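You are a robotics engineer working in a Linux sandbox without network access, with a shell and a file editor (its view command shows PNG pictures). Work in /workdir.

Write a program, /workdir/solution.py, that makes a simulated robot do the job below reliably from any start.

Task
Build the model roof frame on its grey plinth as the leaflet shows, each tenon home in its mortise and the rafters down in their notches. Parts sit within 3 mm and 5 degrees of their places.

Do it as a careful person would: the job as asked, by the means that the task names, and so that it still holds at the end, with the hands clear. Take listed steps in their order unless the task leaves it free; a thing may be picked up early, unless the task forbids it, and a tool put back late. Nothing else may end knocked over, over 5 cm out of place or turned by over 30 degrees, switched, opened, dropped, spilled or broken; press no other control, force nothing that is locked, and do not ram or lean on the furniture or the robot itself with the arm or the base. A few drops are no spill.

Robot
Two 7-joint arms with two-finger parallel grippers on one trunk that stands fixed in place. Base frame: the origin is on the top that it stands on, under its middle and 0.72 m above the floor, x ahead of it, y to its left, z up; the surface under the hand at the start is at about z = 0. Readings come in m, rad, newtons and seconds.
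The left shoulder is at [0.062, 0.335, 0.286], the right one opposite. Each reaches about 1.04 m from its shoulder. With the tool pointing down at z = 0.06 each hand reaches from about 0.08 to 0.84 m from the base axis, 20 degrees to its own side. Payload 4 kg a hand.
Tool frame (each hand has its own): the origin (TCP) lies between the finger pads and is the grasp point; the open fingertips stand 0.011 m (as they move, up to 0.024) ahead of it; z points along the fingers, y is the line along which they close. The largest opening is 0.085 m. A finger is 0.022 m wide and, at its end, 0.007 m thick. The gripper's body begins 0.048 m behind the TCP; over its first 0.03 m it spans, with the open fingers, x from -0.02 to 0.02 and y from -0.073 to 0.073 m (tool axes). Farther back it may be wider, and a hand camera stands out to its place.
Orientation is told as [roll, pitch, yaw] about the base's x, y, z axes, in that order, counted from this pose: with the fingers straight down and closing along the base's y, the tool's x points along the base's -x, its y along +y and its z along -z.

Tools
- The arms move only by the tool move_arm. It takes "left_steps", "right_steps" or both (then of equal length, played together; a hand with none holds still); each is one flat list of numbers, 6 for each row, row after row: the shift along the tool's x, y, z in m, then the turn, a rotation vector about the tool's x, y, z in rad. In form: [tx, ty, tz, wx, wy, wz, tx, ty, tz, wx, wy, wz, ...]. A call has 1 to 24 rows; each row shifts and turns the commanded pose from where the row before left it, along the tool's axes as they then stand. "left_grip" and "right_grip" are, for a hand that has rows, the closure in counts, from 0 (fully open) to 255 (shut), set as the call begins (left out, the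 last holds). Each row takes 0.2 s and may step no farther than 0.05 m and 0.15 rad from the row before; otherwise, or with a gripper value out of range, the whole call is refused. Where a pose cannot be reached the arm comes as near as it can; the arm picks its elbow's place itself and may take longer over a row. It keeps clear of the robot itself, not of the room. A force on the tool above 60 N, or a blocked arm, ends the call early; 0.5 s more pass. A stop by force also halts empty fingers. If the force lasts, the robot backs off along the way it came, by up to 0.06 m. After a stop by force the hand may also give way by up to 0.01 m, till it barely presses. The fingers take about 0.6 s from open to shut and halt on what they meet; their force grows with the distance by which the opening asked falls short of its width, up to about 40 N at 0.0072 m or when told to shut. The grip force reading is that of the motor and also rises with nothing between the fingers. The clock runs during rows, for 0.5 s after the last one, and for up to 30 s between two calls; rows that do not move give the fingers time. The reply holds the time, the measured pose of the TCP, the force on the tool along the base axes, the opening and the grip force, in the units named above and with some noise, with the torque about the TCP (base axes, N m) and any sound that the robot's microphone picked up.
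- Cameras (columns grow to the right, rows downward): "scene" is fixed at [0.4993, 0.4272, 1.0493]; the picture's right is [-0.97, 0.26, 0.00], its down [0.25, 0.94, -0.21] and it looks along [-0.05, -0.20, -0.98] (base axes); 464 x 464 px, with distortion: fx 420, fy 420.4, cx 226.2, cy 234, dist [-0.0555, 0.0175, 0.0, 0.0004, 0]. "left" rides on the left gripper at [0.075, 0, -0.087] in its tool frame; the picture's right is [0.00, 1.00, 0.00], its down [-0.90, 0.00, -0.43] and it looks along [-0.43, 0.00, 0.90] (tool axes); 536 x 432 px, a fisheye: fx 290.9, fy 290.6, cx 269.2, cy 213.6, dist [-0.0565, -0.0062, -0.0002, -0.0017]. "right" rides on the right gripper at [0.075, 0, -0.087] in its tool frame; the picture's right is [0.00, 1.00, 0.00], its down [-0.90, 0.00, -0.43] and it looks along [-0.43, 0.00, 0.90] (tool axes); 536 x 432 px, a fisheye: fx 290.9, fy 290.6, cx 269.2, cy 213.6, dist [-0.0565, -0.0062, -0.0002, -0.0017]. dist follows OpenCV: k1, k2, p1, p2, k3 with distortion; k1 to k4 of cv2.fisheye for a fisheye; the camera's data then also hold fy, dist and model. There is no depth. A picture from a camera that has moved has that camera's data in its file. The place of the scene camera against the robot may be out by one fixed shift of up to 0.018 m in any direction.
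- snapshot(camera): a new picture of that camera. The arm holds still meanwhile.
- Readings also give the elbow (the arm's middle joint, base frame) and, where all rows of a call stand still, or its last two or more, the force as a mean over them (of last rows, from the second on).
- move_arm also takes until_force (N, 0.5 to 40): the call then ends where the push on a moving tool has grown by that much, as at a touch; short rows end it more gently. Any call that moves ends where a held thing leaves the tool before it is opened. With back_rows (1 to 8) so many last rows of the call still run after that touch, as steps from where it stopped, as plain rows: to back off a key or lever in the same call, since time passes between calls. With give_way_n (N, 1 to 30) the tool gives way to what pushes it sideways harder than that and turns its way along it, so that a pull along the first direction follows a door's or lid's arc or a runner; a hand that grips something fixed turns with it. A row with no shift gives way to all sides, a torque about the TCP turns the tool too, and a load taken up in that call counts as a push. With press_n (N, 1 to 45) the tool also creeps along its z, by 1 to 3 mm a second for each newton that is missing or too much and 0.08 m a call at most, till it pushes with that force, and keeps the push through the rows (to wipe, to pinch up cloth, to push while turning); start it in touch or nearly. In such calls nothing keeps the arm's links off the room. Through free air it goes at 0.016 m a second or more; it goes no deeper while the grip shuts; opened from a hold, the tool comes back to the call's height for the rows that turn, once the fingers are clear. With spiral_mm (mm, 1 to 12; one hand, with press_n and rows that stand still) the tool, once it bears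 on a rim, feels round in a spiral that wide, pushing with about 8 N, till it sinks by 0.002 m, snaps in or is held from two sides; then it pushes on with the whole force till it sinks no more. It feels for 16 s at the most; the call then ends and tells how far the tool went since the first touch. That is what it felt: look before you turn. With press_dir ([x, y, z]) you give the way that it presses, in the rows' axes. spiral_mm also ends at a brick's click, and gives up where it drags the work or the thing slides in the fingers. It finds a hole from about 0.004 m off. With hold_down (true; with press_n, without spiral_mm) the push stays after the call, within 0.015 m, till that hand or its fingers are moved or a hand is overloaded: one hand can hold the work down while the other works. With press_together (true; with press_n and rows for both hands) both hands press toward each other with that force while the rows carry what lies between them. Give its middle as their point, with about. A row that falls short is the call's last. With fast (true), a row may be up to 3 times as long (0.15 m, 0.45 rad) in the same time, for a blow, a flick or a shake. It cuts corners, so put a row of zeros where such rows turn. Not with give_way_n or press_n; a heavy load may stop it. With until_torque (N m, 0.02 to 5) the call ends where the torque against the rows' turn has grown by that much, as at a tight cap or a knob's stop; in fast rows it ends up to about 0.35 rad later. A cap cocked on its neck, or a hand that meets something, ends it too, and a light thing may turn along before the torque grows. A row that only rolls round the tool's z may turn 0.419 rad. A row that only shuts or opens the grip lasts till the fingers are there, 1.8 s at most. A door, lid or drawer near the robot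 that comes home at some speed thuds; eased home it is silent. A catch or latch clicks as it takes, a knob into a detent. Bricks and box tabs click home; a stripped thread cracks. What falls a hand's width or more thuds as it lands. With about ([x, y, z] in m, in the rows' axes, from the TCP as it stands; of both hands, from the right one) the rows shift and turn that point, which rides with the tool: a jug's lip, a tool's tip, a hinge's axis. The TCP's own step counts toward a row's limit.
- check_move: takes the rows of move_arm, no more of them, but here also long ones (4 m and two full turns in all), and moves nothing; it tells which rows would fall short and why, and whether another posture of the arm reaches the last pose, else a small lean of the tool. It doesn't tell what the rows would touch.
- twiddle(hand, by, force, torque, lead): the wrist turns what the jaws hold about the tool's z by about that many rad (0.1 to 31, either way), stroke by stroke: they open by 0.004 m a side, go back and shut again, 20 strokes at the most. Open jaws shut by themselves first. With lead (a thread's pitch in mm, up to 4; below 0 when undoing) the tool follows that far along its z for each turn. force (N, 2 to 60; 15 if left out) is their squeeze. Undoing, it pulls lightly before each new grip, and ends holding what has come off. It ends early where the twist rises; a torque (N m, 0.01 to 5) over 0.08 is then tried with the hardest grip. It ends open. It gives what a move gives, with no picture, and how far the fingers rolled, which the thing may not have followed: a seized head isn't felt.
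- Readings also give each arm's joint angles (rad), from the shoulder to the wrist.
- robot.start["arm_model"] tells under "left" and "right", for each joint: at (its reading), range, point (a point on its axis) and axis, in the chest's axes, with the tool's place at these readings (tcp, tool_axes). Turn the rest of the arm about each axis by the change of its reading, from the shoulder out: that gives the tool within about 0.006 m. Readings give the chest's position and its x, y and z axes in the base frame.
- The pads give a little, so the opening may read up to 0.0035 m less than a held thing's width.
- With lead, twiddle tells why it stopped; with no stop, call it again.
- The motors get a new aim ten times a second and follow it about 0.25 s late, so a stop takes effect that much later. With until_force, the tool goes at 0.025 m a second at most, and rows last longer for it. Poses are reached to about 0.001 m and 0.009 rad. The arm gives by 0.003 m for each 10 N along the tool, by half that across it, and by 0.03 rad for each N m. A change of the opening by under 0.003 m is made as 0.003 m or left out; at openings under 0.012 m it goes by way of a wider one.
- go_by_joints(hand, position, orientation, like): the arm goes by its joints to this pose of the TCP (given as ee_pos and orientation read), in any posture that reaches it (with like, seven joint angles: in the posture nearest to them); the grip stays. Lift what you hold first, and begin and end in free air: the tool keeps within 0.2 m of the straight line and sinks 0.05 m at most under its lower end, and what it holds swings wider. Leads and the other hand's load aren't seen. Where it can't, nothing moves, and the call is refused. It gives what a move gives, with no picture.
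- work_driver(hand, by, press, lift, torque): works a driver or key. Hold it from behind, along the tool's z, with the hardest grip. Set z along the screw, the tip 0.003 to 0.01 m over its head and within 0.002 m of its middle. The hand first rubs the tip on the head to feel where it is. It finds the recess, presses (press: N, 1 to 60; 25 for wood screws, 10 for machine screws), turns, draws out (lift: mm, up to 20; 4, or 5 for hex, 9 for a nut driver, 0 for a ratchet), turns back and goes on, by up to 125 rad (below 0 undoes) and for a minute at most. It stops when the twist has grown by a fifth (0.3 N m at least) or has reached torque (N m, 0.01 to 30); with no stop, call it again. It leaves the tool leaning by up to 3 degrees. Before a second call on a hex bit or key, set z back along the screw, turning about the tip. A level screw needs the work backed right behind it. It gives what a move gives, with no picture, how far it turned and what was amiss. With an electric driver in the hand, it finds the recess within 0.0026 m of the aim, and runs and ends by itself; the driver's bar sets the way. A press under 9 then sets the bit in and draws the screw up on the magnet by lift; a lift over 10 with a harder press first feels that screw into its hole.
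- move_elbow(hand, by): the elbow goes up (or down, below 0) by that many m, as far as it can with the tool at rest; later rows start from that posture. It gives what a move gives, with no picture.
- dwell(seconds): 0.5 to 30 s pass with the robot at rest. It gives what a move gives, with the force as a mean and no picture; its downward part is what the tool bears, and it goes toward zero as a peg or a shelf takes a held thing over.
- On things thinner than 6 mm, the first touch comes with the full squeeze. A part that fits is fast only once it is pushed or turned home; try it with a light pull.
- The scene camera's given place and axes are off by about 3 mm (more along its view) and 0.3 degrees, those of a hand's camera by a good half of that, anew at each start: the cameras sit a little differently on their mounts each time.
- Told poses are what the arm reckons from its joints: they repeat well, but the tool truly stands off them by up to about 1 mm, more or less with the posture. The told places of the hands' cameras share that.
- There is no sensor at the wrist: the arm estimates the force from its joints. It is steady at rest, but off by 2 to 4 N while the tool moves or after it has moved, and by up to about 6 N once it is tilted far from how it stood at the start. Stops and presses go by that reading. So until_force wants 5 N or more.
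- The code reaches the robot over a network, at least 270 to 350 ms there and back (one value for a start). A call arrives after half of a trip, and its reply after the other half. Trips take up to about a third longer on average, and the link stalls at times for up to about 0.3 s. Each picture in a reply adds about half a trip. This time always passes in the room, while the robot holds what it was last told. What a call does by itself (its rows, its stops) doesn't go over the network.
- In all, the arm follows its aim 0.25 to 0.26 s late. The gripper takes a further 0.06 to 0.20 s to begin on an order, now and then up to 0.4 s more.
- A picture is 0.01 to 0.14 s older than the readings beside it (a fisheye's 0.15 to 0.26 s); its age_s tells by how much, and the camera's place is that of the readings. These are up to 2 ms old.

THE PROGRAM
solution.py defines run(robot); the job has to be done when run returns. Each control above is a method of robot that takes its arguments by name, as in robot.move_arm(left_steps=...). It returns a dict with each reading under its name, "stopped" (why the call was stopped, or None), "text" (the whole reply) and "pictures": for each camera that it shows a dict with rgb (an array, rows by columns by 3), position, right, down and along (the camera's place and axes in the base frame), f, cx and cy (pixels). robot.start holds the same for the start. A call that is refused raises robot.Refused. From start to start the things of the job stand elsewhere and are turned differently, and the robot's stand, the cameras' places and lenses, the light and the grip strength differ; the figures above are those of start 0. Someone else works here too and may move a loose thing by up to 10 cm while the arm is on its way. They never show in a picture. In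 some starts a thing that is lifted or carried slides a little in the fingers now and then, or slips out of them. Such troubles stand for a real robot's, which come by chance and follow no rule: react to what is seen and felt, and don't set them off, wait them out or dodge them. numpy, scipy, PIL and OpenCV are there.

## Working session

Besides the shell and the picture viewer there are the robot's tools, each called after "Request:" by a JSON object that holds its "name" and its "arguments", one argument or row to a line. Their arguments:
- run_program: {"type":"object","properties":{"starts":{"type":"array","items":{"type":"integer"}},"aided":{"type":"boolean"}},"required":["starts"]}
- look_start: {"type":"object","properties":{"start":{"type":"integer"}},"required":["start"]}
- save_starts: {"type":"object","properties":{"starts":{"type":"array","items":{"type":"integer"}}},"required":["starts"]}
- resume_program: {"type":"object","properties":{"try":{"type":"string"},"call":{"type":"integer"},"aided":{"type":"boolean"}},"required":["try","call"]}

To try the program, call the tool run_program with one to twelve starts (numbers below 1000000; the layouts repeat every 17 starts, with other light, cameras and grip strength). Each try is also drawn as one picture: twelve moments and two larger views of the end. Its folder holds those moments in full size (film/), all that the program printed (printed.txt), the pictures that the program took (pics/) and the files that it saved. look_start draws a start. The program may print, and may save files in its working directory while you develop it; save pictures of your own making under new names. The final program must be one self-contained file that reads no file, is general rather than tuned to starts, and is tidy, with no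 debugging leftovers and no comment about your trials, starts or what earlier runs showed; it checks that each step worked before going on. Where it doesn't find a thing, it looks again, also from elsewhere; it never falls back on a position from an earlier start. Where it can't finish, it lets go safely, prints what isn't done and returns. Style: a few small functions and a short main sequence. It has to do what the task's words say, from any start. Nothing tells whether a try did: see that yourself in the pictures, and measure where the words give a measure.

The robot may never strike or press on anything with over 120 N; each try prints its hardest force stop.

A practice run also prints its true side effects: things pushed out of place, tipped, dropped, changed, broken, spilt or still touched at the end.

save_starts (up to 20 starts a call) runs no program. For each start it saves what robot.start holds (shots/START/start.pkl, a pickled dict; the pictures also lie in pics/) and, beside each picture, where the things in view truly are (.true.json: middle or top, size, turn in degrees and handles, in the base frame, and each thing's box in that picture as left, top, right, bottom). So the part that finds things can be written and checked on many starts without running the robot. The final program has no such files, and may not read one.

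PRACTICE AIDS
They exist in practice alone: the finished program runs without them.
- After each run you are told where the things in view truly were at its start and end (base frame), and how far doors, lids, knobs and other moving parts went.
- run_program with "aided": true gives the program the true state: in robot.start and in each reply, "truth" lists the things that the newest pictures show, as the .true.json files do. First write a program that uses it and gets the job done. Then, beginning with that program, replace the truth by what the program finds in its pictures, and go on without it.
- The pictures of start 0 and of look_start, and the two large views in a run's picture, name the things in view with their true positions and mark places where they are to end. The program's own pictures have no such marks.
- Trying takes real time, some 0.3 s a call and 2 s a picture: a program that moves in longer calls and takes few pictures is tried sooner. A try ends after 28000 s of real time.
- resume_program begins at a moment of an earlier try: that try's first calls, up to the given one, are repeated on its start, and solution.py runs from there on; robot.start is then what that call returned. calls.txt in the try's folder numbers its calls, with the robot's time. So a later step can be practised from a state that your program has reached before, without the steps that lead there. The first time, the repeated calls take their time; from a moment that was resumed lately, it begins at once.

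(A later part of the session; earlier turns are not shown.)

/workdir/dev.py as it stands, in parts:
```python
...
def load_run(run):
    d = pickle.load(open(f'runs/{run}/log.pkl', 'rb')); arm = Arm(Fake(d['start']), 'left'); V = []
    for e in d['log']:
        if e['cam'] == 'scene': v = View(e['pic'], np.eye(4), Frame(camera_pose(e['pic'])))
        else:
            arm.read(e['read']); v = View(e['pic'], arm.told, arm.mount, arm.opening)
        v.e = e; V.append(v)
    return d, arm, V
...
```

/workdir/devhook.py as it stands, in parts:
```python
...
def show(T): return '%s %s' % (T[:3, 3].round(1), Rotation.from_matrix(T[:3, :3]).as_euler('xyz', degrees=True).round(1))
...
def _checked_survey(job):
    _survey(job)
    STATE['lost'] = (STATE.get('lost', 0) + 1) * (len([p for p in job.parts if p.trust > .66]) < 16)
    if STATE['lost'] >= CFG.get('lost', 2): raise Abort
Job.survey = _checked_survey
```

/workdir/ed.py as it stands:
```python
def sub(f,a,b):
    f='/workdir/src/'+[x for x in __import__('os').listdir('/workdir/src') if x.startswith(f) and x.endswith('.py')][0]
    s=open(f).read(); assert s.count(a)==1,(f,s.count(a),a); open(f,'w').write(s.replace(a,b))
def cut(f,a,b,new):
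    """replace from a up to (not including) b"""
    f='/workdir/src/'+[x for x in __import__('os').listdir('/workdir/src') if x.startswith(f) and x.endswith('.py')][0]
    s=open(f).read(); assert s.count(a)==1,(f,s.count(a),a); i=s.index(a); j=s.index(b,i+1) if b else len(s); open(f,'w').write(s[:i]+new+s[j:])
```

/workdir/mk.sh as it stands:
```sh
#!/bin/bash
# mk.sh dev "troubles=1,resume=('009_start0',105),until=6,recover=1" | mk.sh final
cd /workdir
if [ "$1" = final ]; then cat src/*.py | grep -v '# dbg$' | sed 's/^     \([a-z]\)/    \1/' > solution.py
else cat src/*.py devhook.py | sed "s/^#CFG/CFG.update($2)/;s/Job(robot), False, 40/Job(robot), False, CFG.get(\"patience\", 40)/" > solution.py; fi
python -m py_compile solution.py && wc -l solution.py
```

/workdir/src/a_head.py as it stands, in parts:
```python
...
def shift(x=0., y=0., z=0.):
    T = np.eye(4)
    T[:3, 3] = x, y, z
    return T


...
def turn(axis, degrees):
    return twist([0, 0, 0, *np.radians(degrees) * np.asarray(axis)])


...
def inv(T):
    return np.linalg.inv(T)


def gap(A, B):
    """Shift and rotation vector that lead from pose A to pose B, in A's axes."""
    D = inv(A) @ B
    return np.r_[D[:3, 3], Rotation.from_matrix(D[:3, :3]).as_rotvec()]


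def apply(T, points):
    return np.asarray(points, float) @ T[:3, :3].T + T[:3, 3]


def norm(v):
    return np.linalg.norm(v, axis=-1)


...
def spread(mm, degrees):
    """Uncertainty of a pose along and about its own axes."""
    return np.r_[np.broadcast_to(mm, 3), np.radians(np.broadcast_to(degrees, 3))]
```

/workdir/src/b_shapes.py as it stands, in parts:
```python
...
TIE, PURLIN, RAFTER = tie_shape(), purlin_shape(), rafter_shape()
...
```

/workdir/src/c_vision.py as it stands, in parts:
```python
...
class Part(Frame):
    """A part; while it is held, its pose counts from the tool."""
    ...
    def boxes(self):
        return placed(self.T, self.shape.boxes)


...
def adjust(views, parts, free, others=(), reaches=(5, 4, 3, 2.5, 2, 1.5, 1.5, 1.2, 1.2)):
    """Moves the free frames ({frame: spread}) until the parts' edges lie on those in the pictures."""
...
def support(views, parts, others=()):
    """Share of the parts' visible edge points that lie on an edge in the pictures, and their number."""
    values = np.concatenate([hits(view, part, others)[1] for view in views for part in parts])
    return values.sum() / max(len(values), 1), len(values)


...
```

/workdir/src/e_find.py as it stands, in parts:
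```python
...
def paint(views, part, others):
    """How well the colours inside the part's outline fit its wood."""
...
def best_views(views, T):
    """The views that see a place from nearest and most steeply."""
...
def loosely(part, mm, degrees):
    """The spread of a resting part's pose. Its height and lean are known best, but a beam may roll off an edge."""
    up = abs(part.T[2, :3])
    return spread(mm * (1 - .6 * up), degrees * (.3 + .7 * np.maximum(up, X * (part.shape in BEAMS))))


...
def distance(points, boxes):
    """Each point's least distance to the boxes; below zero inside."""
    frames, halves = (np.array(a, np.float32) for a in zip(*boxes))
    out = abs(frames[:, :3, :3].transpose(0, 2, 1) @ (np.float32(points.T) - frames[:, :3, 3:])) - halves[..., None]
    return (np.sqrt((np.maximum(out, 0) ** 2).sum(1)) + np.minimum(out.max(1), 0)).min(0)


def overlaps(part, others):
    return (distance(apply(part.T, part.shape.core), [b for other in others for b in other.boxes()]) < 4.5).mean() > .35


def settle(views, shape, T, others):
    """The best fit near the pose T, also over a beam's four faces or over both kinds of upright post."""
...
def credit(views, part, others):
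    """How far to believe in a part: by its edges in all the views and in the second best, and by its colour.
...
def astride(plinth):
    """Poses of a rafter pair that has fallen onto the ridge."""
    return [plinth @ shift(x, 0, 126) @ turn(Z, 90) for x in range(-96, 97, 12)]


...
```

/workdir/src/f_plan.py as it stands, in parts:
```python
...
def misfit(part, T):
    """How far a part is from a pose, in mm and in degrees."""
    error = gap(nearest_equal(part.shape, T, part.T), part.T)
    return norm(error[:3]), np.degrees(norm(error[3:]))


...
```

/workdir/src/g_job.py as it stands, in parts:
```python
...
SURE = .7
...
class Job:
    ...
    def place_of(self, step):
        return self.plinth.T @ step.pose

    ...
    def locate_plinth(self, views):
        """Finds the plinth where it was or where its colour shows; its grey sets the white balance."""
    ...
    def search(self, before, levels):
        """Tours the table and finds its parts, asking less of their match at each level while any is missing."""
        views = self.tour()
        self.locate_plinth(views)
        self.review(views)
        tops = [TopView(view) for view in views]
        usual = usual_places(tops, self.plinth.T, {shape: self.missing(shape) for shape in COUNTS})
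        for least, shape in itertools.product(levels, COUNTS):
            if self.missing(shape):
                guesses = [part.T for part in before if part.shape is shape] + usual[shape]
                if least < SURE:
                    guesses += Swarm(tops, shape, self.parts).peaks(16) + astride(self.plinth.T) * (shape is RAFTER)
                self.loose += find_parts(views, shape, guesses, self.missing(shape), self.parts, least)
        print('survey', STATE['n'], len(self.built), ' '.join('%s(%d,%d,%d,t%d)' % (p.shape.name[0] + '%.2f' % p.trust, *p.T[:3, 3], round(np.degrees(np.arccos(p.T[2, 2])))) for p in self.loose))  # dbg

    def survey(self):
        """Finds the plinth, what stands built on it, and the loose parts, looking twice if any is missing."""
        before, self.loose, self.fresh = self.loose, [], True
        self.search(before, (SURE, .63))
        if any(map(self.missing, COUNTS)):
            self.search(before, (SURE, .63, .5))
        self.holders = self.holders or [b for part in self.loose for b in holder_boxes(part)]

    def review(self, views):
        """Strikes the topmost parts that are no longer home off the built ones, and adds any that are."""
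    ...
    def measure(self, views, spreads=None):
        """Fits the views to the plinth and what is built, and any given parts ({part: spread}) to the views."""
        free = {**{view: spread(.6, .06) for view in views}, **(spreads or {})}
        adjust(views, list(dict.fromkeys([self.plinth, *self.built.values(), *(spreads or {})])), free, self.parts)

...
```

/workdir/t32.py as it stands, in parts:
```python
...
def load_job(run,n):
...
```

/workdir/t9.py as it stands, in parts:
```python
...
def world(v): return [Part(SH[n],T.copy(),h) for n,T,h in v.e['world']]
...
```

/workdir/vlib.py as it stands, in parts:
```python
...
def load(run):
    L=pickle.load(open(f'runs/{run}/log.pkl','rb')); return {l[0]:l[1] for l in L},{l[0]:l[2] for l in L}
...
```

View /workdir/v1.png

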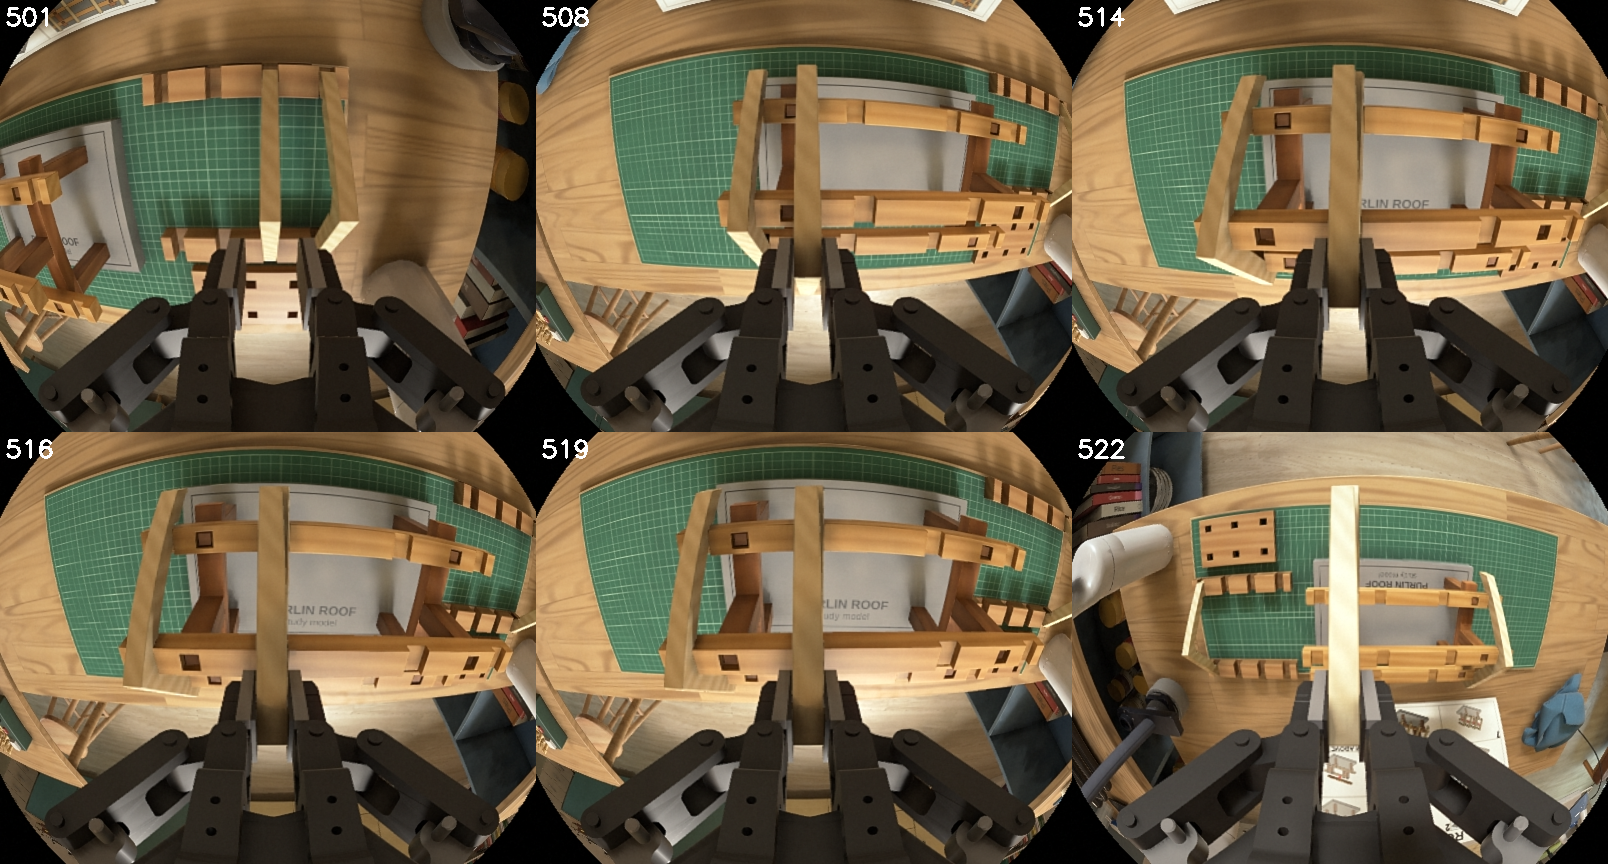

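View /workdir/v2.png

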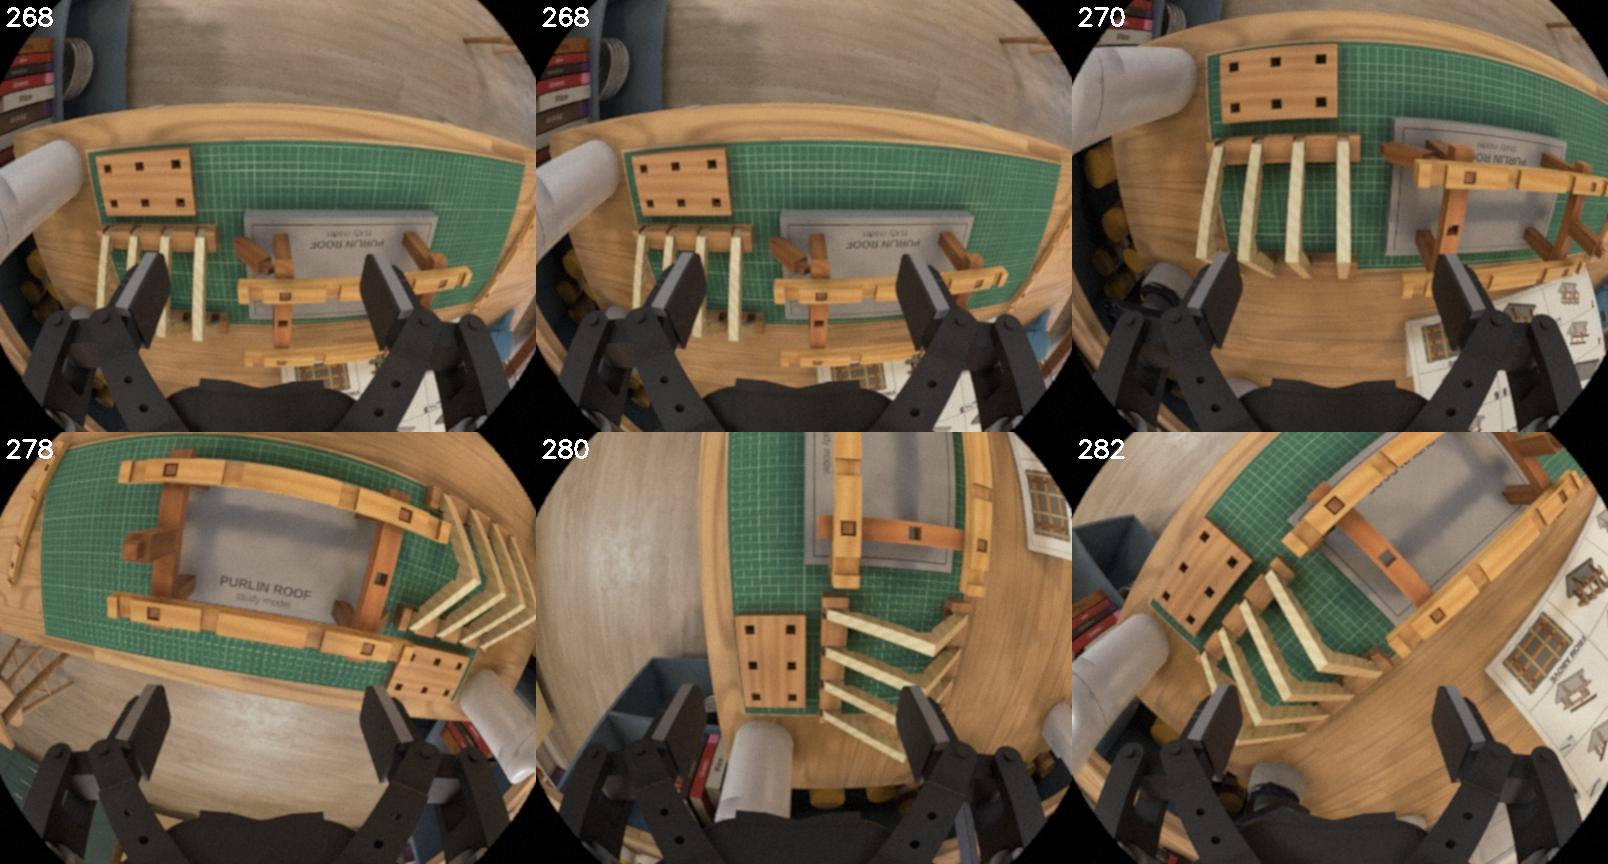

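```bash
cd /workdir; sed -n 338,416p src/e_find.py; grep -n "def astride" -A6 src/e_find.py; grep -n "def best_views" -A10 src/*.py | cut -d- -f3-; grep -n "def support" -A12 src/c_vision.py | cut -d- -f2-
```

```text
def overlaps(part, others):
    return (distance(apply(part.T, part.shape.core), [b for other in others for b in other.boxes()]) < 4.5).mean() > .35


def settle(views, shape, T, others):
    """The best fit near the pose T, also over a beam's four faces or over both kinds of upright post."""
    starts = [Part(shape, shift(x, y) @ T) for x, y in ((0, 0), (5, 0), (-5, 0), (0, 5), (0, -5))]
    if shape in BEAMS:
        starts = starts[:1] + [Part(shape, T @ turn(X, roll)) for roll in (90, 180, 270)]
    if shape is LONG and T[2, 2] > .9:
        starts += [Part(SHORT, part.T @ shift(0, 0, LONG.low[2] - SHORT.low[2])) for part in starts]

    def worth(part):
        adjust(views, [part], {part: loosely(part, 4, 5)}, others, (4, 3, 3, 2, 2, 1.5, 1.2))
        share, count = support(views, [part], others)
        return (share - .4) * count
    return max(starts, key=worth)


def refit(view, part, others):
    """How well a loose part matches one picture, and its pose there; it may have shifted or rolled a little."""
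    def fit_from(T, *wide):
        rival = Part(part.shape, T)
        adjust([view], [rival], {rival: loosely(rival, 2, 1.5)}, others, (*wide, 5, 4, 3, 2.5, 2, 1.5, 1.2, 1.2))
        share, count = support([view], [rival], others)
        return share * count / (count + 2), rival.T

    best = fit_from(part.T)
    if best[0] > .8:
        return best
    rolls, shifts = range(0, 360, 90) if part.shape in BEAMS else [0], range(-15, 16, 5)
    rivals = [fit_from(shift(x, y) @ part.T @ turn(X, roll), 9, 7) for roll in rolls for x in shifts for y in shifts]
    rivals = [(share, T) for share, T in rivals
              if share > max(best[0] + .1, .7) and paint([view], Part(part.shape, T), others) > .15]
    return max([best] + rivals, key=lambda fit: fit[0])


def credit(views, part, others):
    """How far to believe in a part: by its edges in all the views and in the second best, and by its colour.

    Long straight edges are common, so a beam has to match better."""
    shares = [support([view], [part], others) for view in views]
    second = sorted(share * count / (count + 8) for share, count in shares)[-2]
    edges = (support(views, [part], others)[0] + second) / 2 - .08 * (part.shape in BEAMS)
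    return edges * min(1, paint(views, part, others) / .17)


def find_parts(views, shape, guesses, wanted, known, least):
    """Up to the wanted number of parts of one shape, clear of the known ones and of each other."""
    fits, found = [], []
    for T in guesses:
        if not overlaps(Part(shape, T), known + [part for part in fits if part.trust > .76]):
            fits.append(settle(best_views(views, T), shape, T, known))
            fits[-1].trust = credit(best_views(views, T), fits[-1], known)
    for part in sorted(fits, key=lambda part: -part.trust):
        if part.trust > least and part.shape is shape and len(found) < wanted and not overlaps(part, known + found):
            part.T = max(equals(shape, part.T), key=lambda T: T[2, 2])
            found.append(part)
    return found


def usual_poses(shape, plinth):
    """Posts and rafters in their holders, which are square to the plinth, and beams on the table or mat."""
    if shape in BEAMS:
        return [resting(shape, turn(Z, yaw), ground) for yaw in np.arange(0, 180, 1.) for ground in (1, 10)]
    return [resting(shape, turn(Z, heading(plinth) + 90 * (shape is RAFTER)), 11)]


def astride(plinth):
    """Poses of a rafter pair that has fallen onto the ridge."""
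    return [plinth @ shift(x, 0, 126) @ turn(Z, 90) for x in range(-96, 97, 12)]


def usual_places(tops, plinth, missing):
    """For each shape with missing parts ({shape: count}), the usual poses that match the pictures best."""
    evidence = Evidence(tops)
    return {shape: evidence.peaks(shape, usual_poses(shape, plinth), n + 12) for shape, n in missing.items() if n}


406:def astride(plinth):
407-    """Poses of a rafter pair that has fallen onto the ridge."""
408-    return [plinth @ shift(x, 0, 126) @ turn(Z, 90) for x in range(-96, 97, 12)]
409-
410-
411-def usual_places(tops, plinth, missing):
412-    """For each shape with missing parts ({shape: count}), the usual poses that match the pictures best."""
src/e_find.py:310:def best_views(views, T):
    """The views that see a place from nearest and most steeply."""
    def rank(view):
        sight = view.camera()[:3, 3] - T[:3, 3]
        blocked = hidden(T[None, :3, 3], view.camera()[:3, 3], placed(view.T, view.hand))[0]
        return norm(sight) ** 2 / sight[2] * (1 + .5 * blocked + 2 * ~view.covers(view.project(T[:3, 3]), 30))
    return sorted(views, key=rank)[:4]


def loosely(part, mm, degrees):
    """The spread of a resting part's pose. Its height and lean are known best, but a beam may roll off an edge."""
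168:def support(views, parts, others=()):
    """Share of the parts' visible edge points that lie on an edge in the pictures, and their number."""
    values = np.concatenate([hits(view, part, others)[1] for view in views for part in parts])
    return values.sum() / max(len(values), 1), len(values)


def held_hits(view, part, others):
    """Hits and number of a held part's edge points: the few that show a slide in the fingers, and the others."""
    index, values = hits(view, part, others)
    crosswise = abs(part.shape.tangents[index] @ part.T[1, :3]) > .9
    return np.array([(values[kind].sum(), kind.sum()) for kind in (crosswise, ~crosswise)]).T
```

```bash
cd /workdir; cat > t69.py <<'E'
from t32 import *
import warnings; warnings.filterwarnings('ignore')
def views_of(run,job,a,b):
    d,arm,V=load_run(run); V=[v for v in V[1:] if a<v.e['n']<=b]
    for v in V: v.mount=job.arm.mount
    return V
if __name__=='__main__':
  job=load_job('044_start72',498); job.loose=job.loose[:2]; ims=[]
  for a,b in ((462,481),(481,498)):
    V=views_of('044_start72',job,a,b); job.locate_plinth(V)
    for T in astride(job.plinth.T)[11:]:
        B=best_views(V,T); p=settle(B,RAFTER,T,job.parts)
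        print((inv(job.plinth.T)@T)[0,3].round(),overlaps(Part(RAFTER,T),job.parts),show(inv(job.plinth.T)@p.T),'%.2f'%credit(B,p,job.parts),'%.2f'%paint(B,p,job.parts),['%.2f/%d'%support([v],[p],job.parts) for v in B])
    ims+=[v.rgb[...,::-1] for v in B[:3]]
  cv2.imwrite('v.png',np.hstack(ims[:3]))
E
python t69.py; grep -n "def loosely" -A9 src/e_find.py | cut -d- -f2-;  grep -n "def paint" -A16 src/*.py | cut -d- -f3-
```

```text
36.0 False [ 35.7   0.5 126.5] [-0.3 -0.2 90.3] 0.36 0.20 ['0.30/131', '0.18/55', '0.46/185', '0.38/113']
48.0 False [ 42.9  -0.6 126.1] [ 0.1  0.1 90.2] 0.34 0.18 ['0.37/157', '0.37/181', '0.19/104', '0.36/109']
60.0 False [ 64.4   0.5 126.3] [-0.7 -0.1 90.6] 0.35 0.30 ['0.49/162', '0.23/181', '0.23/115', '0.40/104']
72.0 False [ 75.8  -0.6 126.4] [-0.9 -0.8 90.7] 0.55 0.41 ['0.91/162', '0.30/182', '0.62/115', '0.14/102']
84.0 False [ 88.8  -0.4 124.9] [-0.9 -0.5 90.3] 0.33 0.30 ['0.62/148', '0.31/171', '0.16/118', '0.26/96']
96.0 False [ 96.5  -0.1 125.7] [-0.8 -0.1 90.3] 0.40 0.23 ['0.46/110', '0.39/160', '0.44/96', '0.28/109']
36.0 False [ 35.5   4.8 126.5] [-0.  -0.2 90. ] 0.26 0.26 ['0.27/162', '0.22/132', '0.32/168', '0.18/103']
48.0 False [ 48.5  -5.  125.4] [-0.2 -0.7 90.4] 0.30 0.23 ['0.35/162', '0.14/149', '0.17/169', '0.49/108']
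60.0 False [ 64.4  -0.1 125.2] [-0.8 -0.2 90.1] 0.36 0.28 ['0.47/150', '0.17/142', '0.41/143', '0.28/120']
72.0 False [ 75.6   0.2 125.8] [-0.4 -0.7 90.8] 0.51 0.32 ['0.85/167', '0.51/144', '0.44/140', '0.32/129']
84.0 False [ 83.8  -4.9 125.6] [ 0.1 -0.5 90.6] 0.38 0.35 ['0.44/165', '0.38/127', '0.39/120', '0.35/113']
96.0 False [ 96.3  -4.8 125.7] [-0.5  0.1 89.7] 0.47 0.18 ['0.12/77', '0.51/108', '0.48/122', '0.60/160']
319:def loosely(part, mm, degrees):
    """The spread of a resting part's pose. Its height and lean are known best, but a beam may roll off an edge."""
    up = abs(part.T[2, :3])
    return spread(mm * (1 - .6 * up), degrees * (.3 + .7 * np.maximum(up, X * (part.shape in BEAMS))))


def in_fingers(T, mm, degrees):
    """The spread of a held part's pose: it can slide and turn on the pads, but hardly leave their plane."""
    across = abs(T[1, :3])
    return spread(mm + (.3 - mm) * across, .4 + (degrees - .4) * across)
src/e_find.py:297:def paint(views, part, others):
    """How well the colours inside the part's outline fit its wood."""
    values = [0.]
    for view in views:
        points = apply(view.pose_of(part), part.shape.core)
        cover = placed(view.T, view.hand) + [b for other in others if other is not part for b in other.boxes()]
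        uv = view.project(points)
        uv = uv[view.covers(uv) & ~hidden(points, view.camera()[:3, 3], cover)]
        if len(uv):
            values += list(likeness(view, view.sample(uv), part.shape))
    return np.mean(values)


def best_views(views, T):
    """The views that see a place from nearest and most steeply."""
    def rank(view):
        sight = view.camera()[:3, 3] - T[:3, 3]
```

View /workdir/v.png

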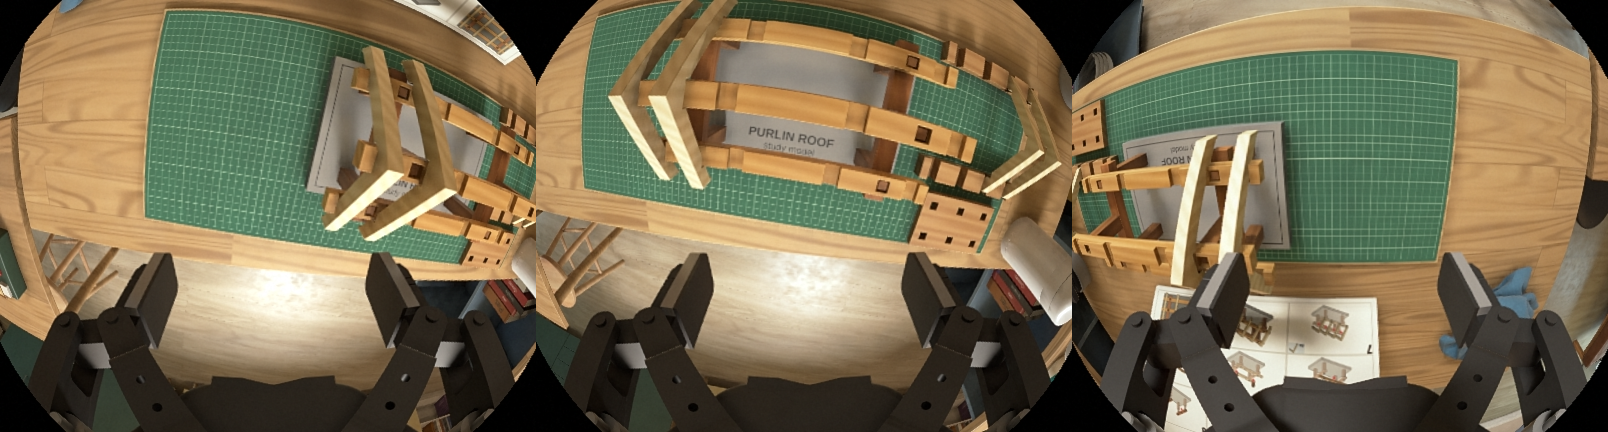

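```bash
cd /workdir; sed -n 100,167p src/c_vision.py; cat > t70.py <<'E'
from t69 import *
job=load_job('044_start72',498); job.loose=job.loose[:2]; ims=[]
for a,b in ((462,481),(481,498)):
    V=views_of('044_start72',job,a,b); job.locate_plinth(V)
    for k in (0,1):
      for x,z in ((72,126),(72,129),(76,126),(84,126)):
        p=Part(RAFTER,job.plinth.T@shift(x,0,z)@turn(Z,90)); B=best_views(V,p.T)
        adjust(B,[p],{p:spread(4,4)},job.parts,(10,8,6,5,4,3,2,2,1.5,1.2))
        print(k,x,z,show(inv(job.plinth.T)@p.T),'%.2f'%credit(B,p,job.parts),['%.2f/%d'%support([v],[p],job.parts) for v in B],['%.2f'%support([v],list(job.built.values())[-2:],job.parts)[0] for v in B])
      job.measure(V)
E
python t70.py
```

```text
        & (apart > .4) & (apart < 2.2)
    return np.delete(index, np.r_[i[crowded], j[crowded]])


def find_edges(view, uv, along, across, reach):
    """Offset (px) across each line to the best colour step nearby, and that step's strength."""
    offsets = np.arange(-np.ceil(reach) - 1.5, np.ceil(reach) + 1.6, .5)
    spots = uv[:, None, None] + offsets[:, None, None] * across[:, None, None] \
        + np.array([-1.5, -.5, .5, 1.5])[:, None] * along[:, None, None]
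    profile = view.sample(spots, view.light).mean(2)
    level = np.sqrt(profile.mean((1, 2)) + 100)[:, None]
    steps = norm(profile[:, 4:] - profile[:, :-4]) / (2 * level)
    before, step, after, offsets = steps[:, :-2], steps[:, 1:-1], steps[:, 2:], offsets[3:-3]
    worth = np.sqrt(step) * (step >= before) * (step > after) * np.exp(-(offsets / reach) ** 2)
    rows, best = np.arange(len(uv)), worth.argmax(1)
    a, b, c = before[rows, best], step[rows, best], after[rows, best]
    fraction = np.clip((c - a) / np.maximum(2 * (2 * b - a - c), 1e-6), -.5, .5)
    return offsets[best] + .5 * fraction, b * (worth[rows, best] > 0)


def edge_terms(view, part, index, reach):
    """Edge points, how their picture offsets change as they move, the offsets and their weights."""
    T = view.pose_of(part)
    points = apply(T, part.shape.points[index])
    uv, along, across, _ = image_lines(view, points, part.shape.tangents[index] @ T[:3, :3].T)
    slope = ((view.project(points[:, None] + .1 * np.eye(3)) - uv[:, None]) * across[:, None]).sum(-1) * 10
    offset, strength = find_edges(view, uv, along, across, reach)
    weight = strength ** 2 / (strength ** 2 + 20 ** 2) / (1 + (offset / (.3 * reach)) ** 2) ** 2
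    return points, slope, offset, weight


def adjust(views, parts, free, others=(), reaches=(5, 4, 3, 2.5, 2, 1.5, 1.5, 1.2, 1.2)):
    """Moves the free frames ({frame: spread}) until the parts' edges lie on those in the pictures."""
    frames = list(free)
    priors = [frame.T.copy() for frame in frames]
    firmness = np.concatenate([free[frame] for frame in frames]) ** -2.
    for step, reach in enumerate(reaches):
        if step % 4 == 0:
            seen = [(v, p, visible(v, p, [*parts, *others])) for v in views for p in parts]
        matrix = np.diag(firmness)
        pull = firmness * np.concatenate([gap(frame.T, prior) for frame, prior in zip(frames, priors)])
        for view, part, index in seen:
            if len(index) == 0:
                continue
            points, slope, offset, weight = edge_terms(view, part, index, reach)
            links = {part: (view.pose_of(part), 1), view.mount: (view.camera(), -1), view: (view.T, part.held - 1)}
            rows = np.zeros((len(index), len(frames), 6))
            for frame, (T, sign) in links.items():
                if frame in free:
                    lever = np.cross(points - T[:3, 3], slope)
                    rows[:, frames.index(frame)] = sign * np.c_[slope @ T[:3, :3], lever @ T[:3, :3]]
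            rows, weight = rows.reshape(len(index), -1), weight / (.25 + .15 * reach) ** 2
            matrix += rows.T @ (rows * weight[:, None])
            pull += rows.T @ (offset * weight)
        for frame, change in zip(frames, np.linalg.solve(matrix, pull).reshape(-1, 6)):
            frame.T = frame.T @ twist(change)


def hits(view, part, others):
    """The part's visible edge points, and how well each lies on an edge in the picture."""
    index, T = visible(view, part, others), view.pose_of(part)
    if len(index) == 0:
        return index, np.zeros(0)
    lines = image_lines(view, apply(T, part.shape.points[index]), part.shape.tangents[index] @ T[:3, :3].T)
    offset, strength = find_edges(view, *lines[:3], 1.2)
    return index, np.clip((strength - 5) / 10, 0, 1) * (abs(offset) < .8)


0 72 126 [ 74.5  -1.9 129.3] [-0.4 -0.5 89.9] 0.87 ['0.83/160', '0.94/183', '0.86/130', '0.92/101'] ['0.77', '0.76', '0.62', '0.74']
0 72 129 [ 74.5  -1.9 129.3] [-0.4 -0.5 89.9] 0.87 ['0.83/160', '0.94/183', '0.86/130', '0.92/101'] ['0.77', '0.76', '0.62', '0.74']
0 76 126 [ 74.5  -1.9 129.3] [-0.4 -0.5 89.9] 0.87 ['0.83/160', '0.94/183', '0.86/130', '0.92/101'] ['0.77', '0.76', '0.62', '0.74']
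0 84 126 [ 86.3  -1.3 128.8] [-0.2 -0.2 89.9] 0.44 ['0.48/161', '0.41/183', '0.32/128', '0.51/98'] ['0.77', '0.76', '0.62', '0.74']
1 72 126 [ 74.4  -1.6 128.7] [-0.5 -0.5 90. ] 0.89 ['0.94/160', '0.92/182', '0.87/129', '0.91/102'] ['0.89', '0.88', '0.80', '0.87']
1 72 129 [ 74.4  -1.6 128.7] [-0.5 -0.5 90. ] 0.89 ['0.94/160', '0.92/182', '0.87/129', '0.91/102'] ['0.89', '0.88', '0.80', '0.87']
1 76 126 [ 74.4  -1.6 128.7] [-0.5 -0.5 90. ] 0.89 ['0.94/160', '0.92/182', '0.87/129', '0.91/102'] ['0.89', '0.88', '0.80', '0.87']
1 84 126 [ 86.2  -1.6 128.6] [-0.6 -0.4 90. ] 0.44 ['0.52/159', '0.44/182', '0.38/127', '0.45/97'] ['0.89', '0.88', '0.80', '0.87']
0 72 126 [ 74.3  -1.8 128.7] [-0.4 -0.4 89.9] 0.84 ['0.86/169', '0.81/164', '0.94/149', '0.84/123'] ['0.79', '0.54', '0.80', '0.69']
0 72 129 [ 74.3  -1.8 128.7] [-0.4 -0.4 89.9] 0.84 ['0.86/169', '0.81/164', '0.94/149', '0.84/123'] ['0.79', '0.54', '0.80', '0.69']
0 76 126 [ 74.4  -1.8 128.7] [-0.4 -0.4 89.9] 0.84 ['0.86/169', '0.81/164', '0.94/149', '0.84/123'] ['0.79', '0.54', '0.80', '0.69']
0 84 126 [ 85.6  -1.8 128.6] [ 0.2 -0.3 89.4] 0.47 ['0.50/170', '0.38/151', '0.54/122', '0.39/117'] ['0.79', '0.54', '0.80', '0.69']
1 72 126 [ 74.4  -1.6 128.6] [-0.6 -0.3 90. ] 0.89 ['0.91/169', '0.86/150', '0.94/145', '0.88/123'] ['0.84', '0.82', '0.85', '0.87']
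1 72 129 [ 74.4  -1.6 128.6] [-0.6 -0.3 90. ] 0.89 ['0.91/169', '0.87/150', '0.94/145', '0.88/123'] ['0.84', '0.82', '0.85', '0.87']
1 76 126 [ 74.4  -1.6 128.6] [-0.6 -0.3 90. ] 0.89 ['0.91/169', '0.86/150', '0.94/145', '0.88/123'] ['0.84', '0.82', '0.85', '0.87']
1 84 126 [ 85.6  -1.4 128.4] [ 0.1 -0.1 89.5] 0.50 ['0.58/171', '0.45/149', '0.54/122', '0.38/116'] ['0.84', '0.82', '0.85', '0.87']
```

```bash
cd /workdir; cat > e9.py <<'E'
from ed import *
sub('e','''def settle(views''','''def floats(part, others):
    points = apply(part.T, part.shape.points)
    return points[:, 2].min() > 45 and distance(points, [b for other in others for b in other.boxes()]).min() > 12


def settle(views''')
sub('e','''
    def worth(part):
        adjust(views, [part], {part: loosely(part, 4, 5)}, others, (4, 3, 3, 2, 2, 1.5, 1.2))
''','''    reaches = (10, 8, 6, 5) * bool(T[2, 3] > 100) + (4, 3, 3, 2, 2, 1.5, 1.2)

    def worth(part):
        adjust(views, [part], {part: loosely(part, 4, 5)}, others, reaches)
''')
sub('e','''    for T in guesses:
        if not overlaps(Part(shape, T), known + [part for part in fits if part.trust > .76]):
''','''    for T in guesses:
        guess = Part(shape, T)
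        if not floats(guess, known) and not overlaps(guess, known + [part for part in fits if part.trust > .76]):
''')
sub('g','''            self.search(before, (SURE, .63, .5))
''','''            self.search(before, (SURE, .63, .5))
        for part in self.loose:
            part.trust += .1 * any(norm(gap(part.T, old.T)[:3]) < 3 for old in before)
''')
E
python e9.py; sed -i "s/CFG.get('lost', 2)/CFG.get('lost', 4)/" devhook.py; python t69.py | cut -c1-90
cat > t71.py <<'E'
# review accuracy in final tours, with and without fitting the views to the frame
from t69 import *
import io,contextlib
for run in sys.argv[1:]:
    d=pickle.load(open(f'runs/{run}/saves.pkl','rb')); n=max(d['saves'])
    job=load_job(run,n); V=views_of(run,job,n,9999)[-8:]
    for k in (0,1):
        W=world(V[0]); job.plinth=W[0]; job.loose=[]; job.held=None
        job.built={s:min(W[1:],key=lambda p:norm(p.T[:3,3]-job.place_of(s)[:3,3])+99*(p.shape is not s.shape)) for s in job.steps}
        for v in V: v.T=v.told
        job.locate_plinth(V)
        if k: job.measure(V)
        out=[]
        for s in job.steps[-4:]:
            p=job.built[s]; B=best_views(V,p.T); adjust(B,[p],{p:spread(1.2,1.5)},job.parts); out+=['%.2f %.1f'%(support(B,[p],job.parts)[0],misfit(p,job.place_of(s))[0])]
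        print(run,k,out)
E
python t71.py 044_start70 044_start74 044_start78 040_start59 040_start65 040_start67
```

```text
36.0 False [ 35.5   0.3 126.3] [-0.9 -0.4 90.4] 0.35 0.20 ['0.29/131', '0.23/47', '0.44/18
48.0 False [ 53.3   0.8 127.1] [-1.  -0.5 91.6] 0.37 0.18 ['0.39/162', '0.39/180', '0.18/1
60.0 False [ 61.4  -1.2 128.7] [ 1.1 -0.4 88.5] 0.40 0.29 ['0.40/160', '0.38/183', '0.48/1
72.0 False [ 74.5  -1.9 129.3] [-0.4 -0.5 89.9] 0.87 0.41 ['0.83/160', '0.94/183', '0.86/1
84.0 False [ 74.9  -1.3 128.3] [-0.8 -0.4 90. ] 0.76 0.44 ['0.91/161', '0.47/183', '0.68/1
96.0 False [103.   -0.  124.4] [-0.4 -0.1 89.2] 0.46 0.34 ['0.50/106', '0.47/153', '0.57/6
36.0 False [ 35.9   5.3 126. ] [-0.4 -0.9 90.4] 0.26 0.25 ['0.27/161', '0.21/120', '0.29/1
48.0 False [ 47.5   3.  124.8] [ 1.  -0.  88.7] 0.36 0.19 ['0.34/154', '0.23/159', '0.43/1
60.0 False [ 57.7   0.1 121.9] [-0.6 -0.3 89.7] 0.47 0.25 ['0.39/151', '0.25/143', '0.54/1
72.0 False [ 74.3  -1.8 128.7] [-0.4 -0.4 89.9] 0.84 0.39 ['0.86/169', '0.80/164', '0.94/1
84.0 False [ 76.3  -0.8 127.5] [-2.2 -0.2 91.9] 0.54 0.34 ['0.56/169', '0.79/140', '0.48/1
96.0 False [100.6   2.1 123. ] [ 0.3 -0.2 90.1] 0.44 0.31 ['0.37/90', '0.44/84', '0.33/110
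044_start70 0 ['0.90 0.6', '0.82 0.4', '0.82 0.5', '0.87 0.5']
044_start70 1 ['0.92 0.5', '0.89 0.5', '0.92 0.3', '0.92 0.5']
044_start74 0 ['0.91 1.1', '0.93 1.5', '0.87 1.3', '0.91 1.6']
044_start74 1 ['0.93 1.1', '0.93 1.0', '0.91 0.7', '0.92 0.8']
044_start78 0 ['0.85 0.3', '0.88 0.7', '0.85 1.1', '0.85 0.6']
044_start78 1 ['0.89 0.9', '0.90 0.6', '0.86 0.5', '0.87 0.7']
040_start59 0 ['0.88 0.9', '0.90 0.9', '0.91 0.8', '0.90 1.7']
040_start59 1 ['0.93 0.9', '0.92 0.7', '0.92 0.5', '0.90 0.8']
040_start65 0 ['0.86 1.6', '0.90 1.8', '0.88 1.7', '0.88 0.8']
040_start65 1 ['0.89 0.7', '0.93 1.1', '0.90 0.9', '0.90 0.7']
040_start67 0 ['0.91 1.1', '0.90 1.5', '0.86 1.5', '0.93 2.2']
040_start67 1 ['0.91 1.1', '0.93 0.5', '0.92 0.4', '0.92 1.1']
```

```bash
cd /workdir; cat > e9.py <<'E'
from ed import *
sub('g','''        self.locate_plinth(views)
        self.review(views)''','''        self.locate_plinth(views)
        self.measure(views)
        self.review(views)''')
E
python e9.py; ./mk.sh dev "troubles=14,drops={10:30,12:14,13:18},recover=1,resume=('044_start76',282)"
```

```text
1834 solution.py
```

Request:
{"name": "resume_program", "arguments": {
  "try": "044_start76",
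  "call": 282
}}

```text
start 76: the program ran to its end; ended at 1462 s after 394 calls; force stops 0; side effects: none; picture: runs/045_start76/film.png
truly, at the start (base frame, m): model plinth middle [0.47, 0.191, 0.02], turned -179.0 degrees; long model post middle [0.262, 0.287, 0.067], turned -179.0 degrees; long model post middle [0.214, 0.285, 0.067], turned -179.0 degrees; long model post middle [0.166, 0.284, 0.067], turned -179.0 degrees; long model post middle [0.261, 0.335, 0.067], turned -179.0 degrees; model tie beam middle [0.556, 0.33, 0.017], turned -89.0 degrees; short model post middle [0.213, 0.333, 0.048], turned -179.0 degrees; model tie beam middle [0.374, 0.325, 0.017], turned -89.0 degrees; short model post middle [0.165, 0.332, 0.048], turned -179.0 degrees; notched model beam middle [0.674, 0.221, 0.017], turned -89.0 degrees; notched model beam middle [0.722, 0.222, 0.017], turned -89.0 degrees; notched model beam middle [0.846, 0.179, 0.014], turned 64.0 degrees; model rafter pair middle [0.288, 0.158, 0.067], turned -179.0 degrees; model rafter pair middle [0.242, 0.157, 0.067], turned -179.0 degrees; model rafter pair middle [0.196, 0.156, 0.067], turned -179.0 degrees; model rafter pair middle [0.151, 0.155, 0.067], turned -179.0 degrees
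truly, at the end (base frame, m): model plinth middle [0.47, 0.191, 0.02], turned -179.0 degrees; long model post middle [0.554, 0.248, 0.076], turned 91.0 degrees; long model post middle [0.384, 0.244, 0.076], turned -179.0 degrees; long model post middle [0.387, 0.134, 0.076], turned 91.0 degrees; long model post middle [0.557, 0.138, 0.076], turned -179.0 degrees; model tie beam middle [0.386, 0.189, 0.109], turned -179.0 degrees; short model post middle [0.386, 0.189, 0.143], turned 92.0 degrees; model tie beam middle [0.556, 0.193, 0.109], turned 1.0 degrees; short model post middle [0.556, 0.193, 0.143], turned 91.0 degrees; notched model beam middle [0.472, 0.136, 0.125], turned 2.0 degrees; notched model beam middle [0.469, 0.246, 0.125], turned 2.0 degrees; notched model beam middle [0.471, 0.191, 0.177], turned 1.0 degrees; model rafter pair middle [0.359, 0.188, 0.151], turned -178.0 degrees; model rafter pair middle [0.583, 0.194, 0.151], turned -178.0 degrees; model rafter pair middle [0.511, 0.192, 0.151], turned 2.0 degrees; model rafter pair middle [0.431, 0.19, 0.151], turned -178.0 degrees
Trouble: emulated slip at [0.6542, 0.3248, 0.151]
Trouble: emulated slip at [0.4569, 0.1821, 0.2915]
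Trouble: emulated slip at [0.2415, 0.1671, 0.3194]
The frame is built.
real 1605 cpu 396 calls 676 pics 132
```

```bash
cd /workdir; rm -rf src_bak33; cp -r src src_bak33; grep "^  pick\|^Trouble\|^  way\|^  lies\|!!" runs/045_start76/debug.txt | cut -c1-110 | head -40; ./mk.sh dev "troubles=14,again=3,seed=3,least=10,most=22,resume=('044_start72',462),recover=1"
```

```text
  pick [288.3 156.9  67.3] [ 0.1 -0.1 91.4] cost 0.0 [-0.  0. 63.] [ 0. -0.  0.] 12 12
  lies [755.  211.   64.6] [  0.    0.  -88.6]
  pick [556.  191.4 143.6] [-0.5 -0.1  1.5] cost 2.0 [ 0.   3.1 31.7] [ 0. 10. 90.] 18 12
  lies [686.8 252.6  18. ] [  90.     0.  -178.6]
  pick [469.3 245.  125. ] [   0.5    0.1 -178.4] cost -0.1 [-0.  0. 19.] [ 0. -0.  0.] 18 12
  lies [604.8 317.1  17. ] [   0.     0.  -178.6]
  way out [355.7 238.6  97. ] [179.4  -5.7   1.1] (array([-8.,  0.,  8.]), 3)
  pick [350.5 238.1  58.6] [   0.7  -34.3 -179.4] cost 17.0 [17.4  0.  34.7] [ 0. 40.  0.] 18 12
  way out [355.5 238.9  98.8] [179.2  -5.7   1.2] (array([-1.,  0.,  8.]), 3)
  lies [632.9 244.3  18. ] [-88.6 -90.    0. ]
  pick [604.8 317.1  17. ] [   0.     0.  -178.6] cost -0.1 [-0.  0. 19.] [ 0. -0.  0.] 18 12
  pick [632.9 244.3  18. ] [-88.6 -90.    0. ] cost 14.0 [15.4  0.  32.4] [ 0. 40.  0.] 18 12
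  pick [686.8 252.6  18. ] [  90.     0.  -178.6] cost 14.0 [ 0.  15.4 32.4] [  0. -40. -90.] 18 12
  pick [686.4 248.3  17. ] [  89.8   -0.  -178.7] cost 17.0 [ 0.  17.4 34.7] [  0. -40. -90.] 18 12
  pick [846.2 176.9  15.2] [ 3.2  2.7 63.3] cost 14.0 [-0.  -4.4 23.4] [ 0. 20. 90.] 67 5.5
  lies [653.9 325.4  17. ] [0.  0.  1.4]
  pick [653.9 325.4  17. ] [0.  0.  1.4] cost -0.1 [ 0. -0. 19.] [  0.  -0. 180.] 18 12
Trouble: emulated slip at [0.6542, 0.3248, 0.151]
  pick [654.6 325.4  18.3] [ 0.7 -0.3  1.2] cost -0.1 [ 0. -0. 19.] [  0.  -0. 180.] 18 12
  pick [241.8 155.8  67.2] [-0.  -0.2 91.3] cost 0.0 [-0.  0. 63.] [ 0. -0.  0.] 12 12
  pick [196.4 154.8  67.7] [-0.2 -0.1 91.5] cost 0.0 [-0.  0. 63.] [ 0. -0.  0.] 12 12
Trouble: emulated slip at [0.4569, 0.1821, 0.2915]
  pick [456.  189.9 157.4] [ 0.1  0.  91.4] cost 0.0 [-0.  0. 63.] [ 0. -0.  0.] 12 12
  pick [149.1 153.6  67. ] [ 0.5 -0.4 91.2] cost 2.0 [-4.2  0.  62.6] [  0. -10.   0.] 12 12
Trouble: emulated slip at [0.2415, 0.1671, 0.3194]
  pick [255.9 161.6  64.8] [  0.2  -0.1 159.6] cost 0.0 [-0.  0. 63.] [ 0. -0.  0.] 12 12
  pick [756.1 210.4  64.8] [  0.    0.1 -88.9] cost 2.0 [-4.2  0.  62.6] [  0. -10.   0.] 12 12
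1834 solution.py
```

Request:
{"name": "resume_program", "arguments": {
  "try": "044_start72",
  "call": 462
}}

```text
start 72: the program ran to its end; ended at 1403 s after 198 calls; force stops 0; side effects: none; picture: runs/046_start72/film.png
truly, at the start (base frame, m): model plinth middle [0.487, 0.175, 0.02], turned 177.0 degrees; long model post middle [0.287, 0.286, 0.067], turned 177.0 degrees; long model post middle [0.239, 0.288, 0.067], turned 177.0 degrees; long model post middle [0.191, 0.291, 0.067], turned 177.0 degrees; long model post middle [0.289, 0.334, 0.067], turned 177.0 degrees; model tie beam middle [0.587, 0.327, 0.017], turned -86.0 degrees; short model post middle [0.241, 0.336, 0.048], turned 177.0 degrees; model tie beam middle [0.421, 0.371, 0.009], turned -93.0 degrees; short model post middle [0.193, 0.339, 0.048], turned 177.0 degrees; notched model beam middle [0.703, 0.24, 0.017], turned 90.0 degrees; notched model beam middle [0.74, 0.188, 0.017], turned -93.0 degrees; notched model beam middle [0.887, 0.15, 0.008], turned 68.0 degrees; model rafter pair middle [0.303, 0.156, 0.067], turned 177.0 degrees; model rafter pair middle [0.257, 0.158, 0.067], turned 177.0 degrees; model rafter pair middle [0.212, 0.161, 0.067], turned 177.0 degrees; model rafter pair middle [0.166, 0.163, 0.067], turned 177.0 degrees
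truly, at the end (base frame, m): model plinth middle [0.487, 0.175, 0.02], turned 177.0 degrees; long model post middle [0.575, 0.225, 0.076], turned 177.0 degrees; long model post middle [0.405, 0.234, 0.076], turned 177.0 degrees; long model post middle [0.399, 0.124, 0.076], turned 177.0 degrees; long model post middle [0.569, 0.116, 0.076], turned 177.0 degrees; model tie beam middle [0.402, 0.179, 0.109], turned 177.0 degrees; short model post middle [0.572, 0.171, 0.143], turned 177.0 degrees; model tie beam middle [0.572, 0.171, 0.109], turned -3.0 degrees; short model post middle [0.402, 0.179, 0.143], turned 87.0 degrees; notched model beam middle [0.485, 0.12, 0.125], turned 177.0 degrees; notched model beam middle [0.49, 0.229, 0.125], turned 177.0 degrees; notched model beam middle [0.487, 0.175, 0.177], turned 177.0 degrees; model rafter pair middle [0.599, 0.169, 0.151], turned -3.0 degrees; model rafter pair middle [0.527, 0.172, 0.151], turned 177.0 degrees; model rafter pair middle [0.448, 0.176, 0.151], turned -3.0 degrees; model rafter pair middle [0.375, 0.18, 0.151], turned -3.0 degrees
Trouble: emulated slip at [0.5265, 0.1748, 0.2483]
Trouble: emulated slip at [0.2525, 0.164, 0.3359]
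Trouble: emulated slip at [0.3087, 0.1612, 0.3296]
The frame is built.
real 617 cpu 169 calls 660 pics 72
```

```bash
cd /workdir; ./mk.sh final; awk 'length>120{print FILENAME": "FNR": "length}' solution.py; grep -n "dbg\|STATE\|CFG\|open(\|pickle\|show(\|print(" solution.py; python -m pyflakes solution.py 2>/dev/null | head; cp solution.py keep_final4.py; diff keep_final3.py keep_final4.py | grep -c '^[<>]'
```

```text
1679 solution.py
1674:            print('Trouble:', trouble)
1677:        return print('The frame is built.')
1679:    print('Not done:', ', '.join(step.shape.name for step in job.to_do) or 'the last check')
196
```

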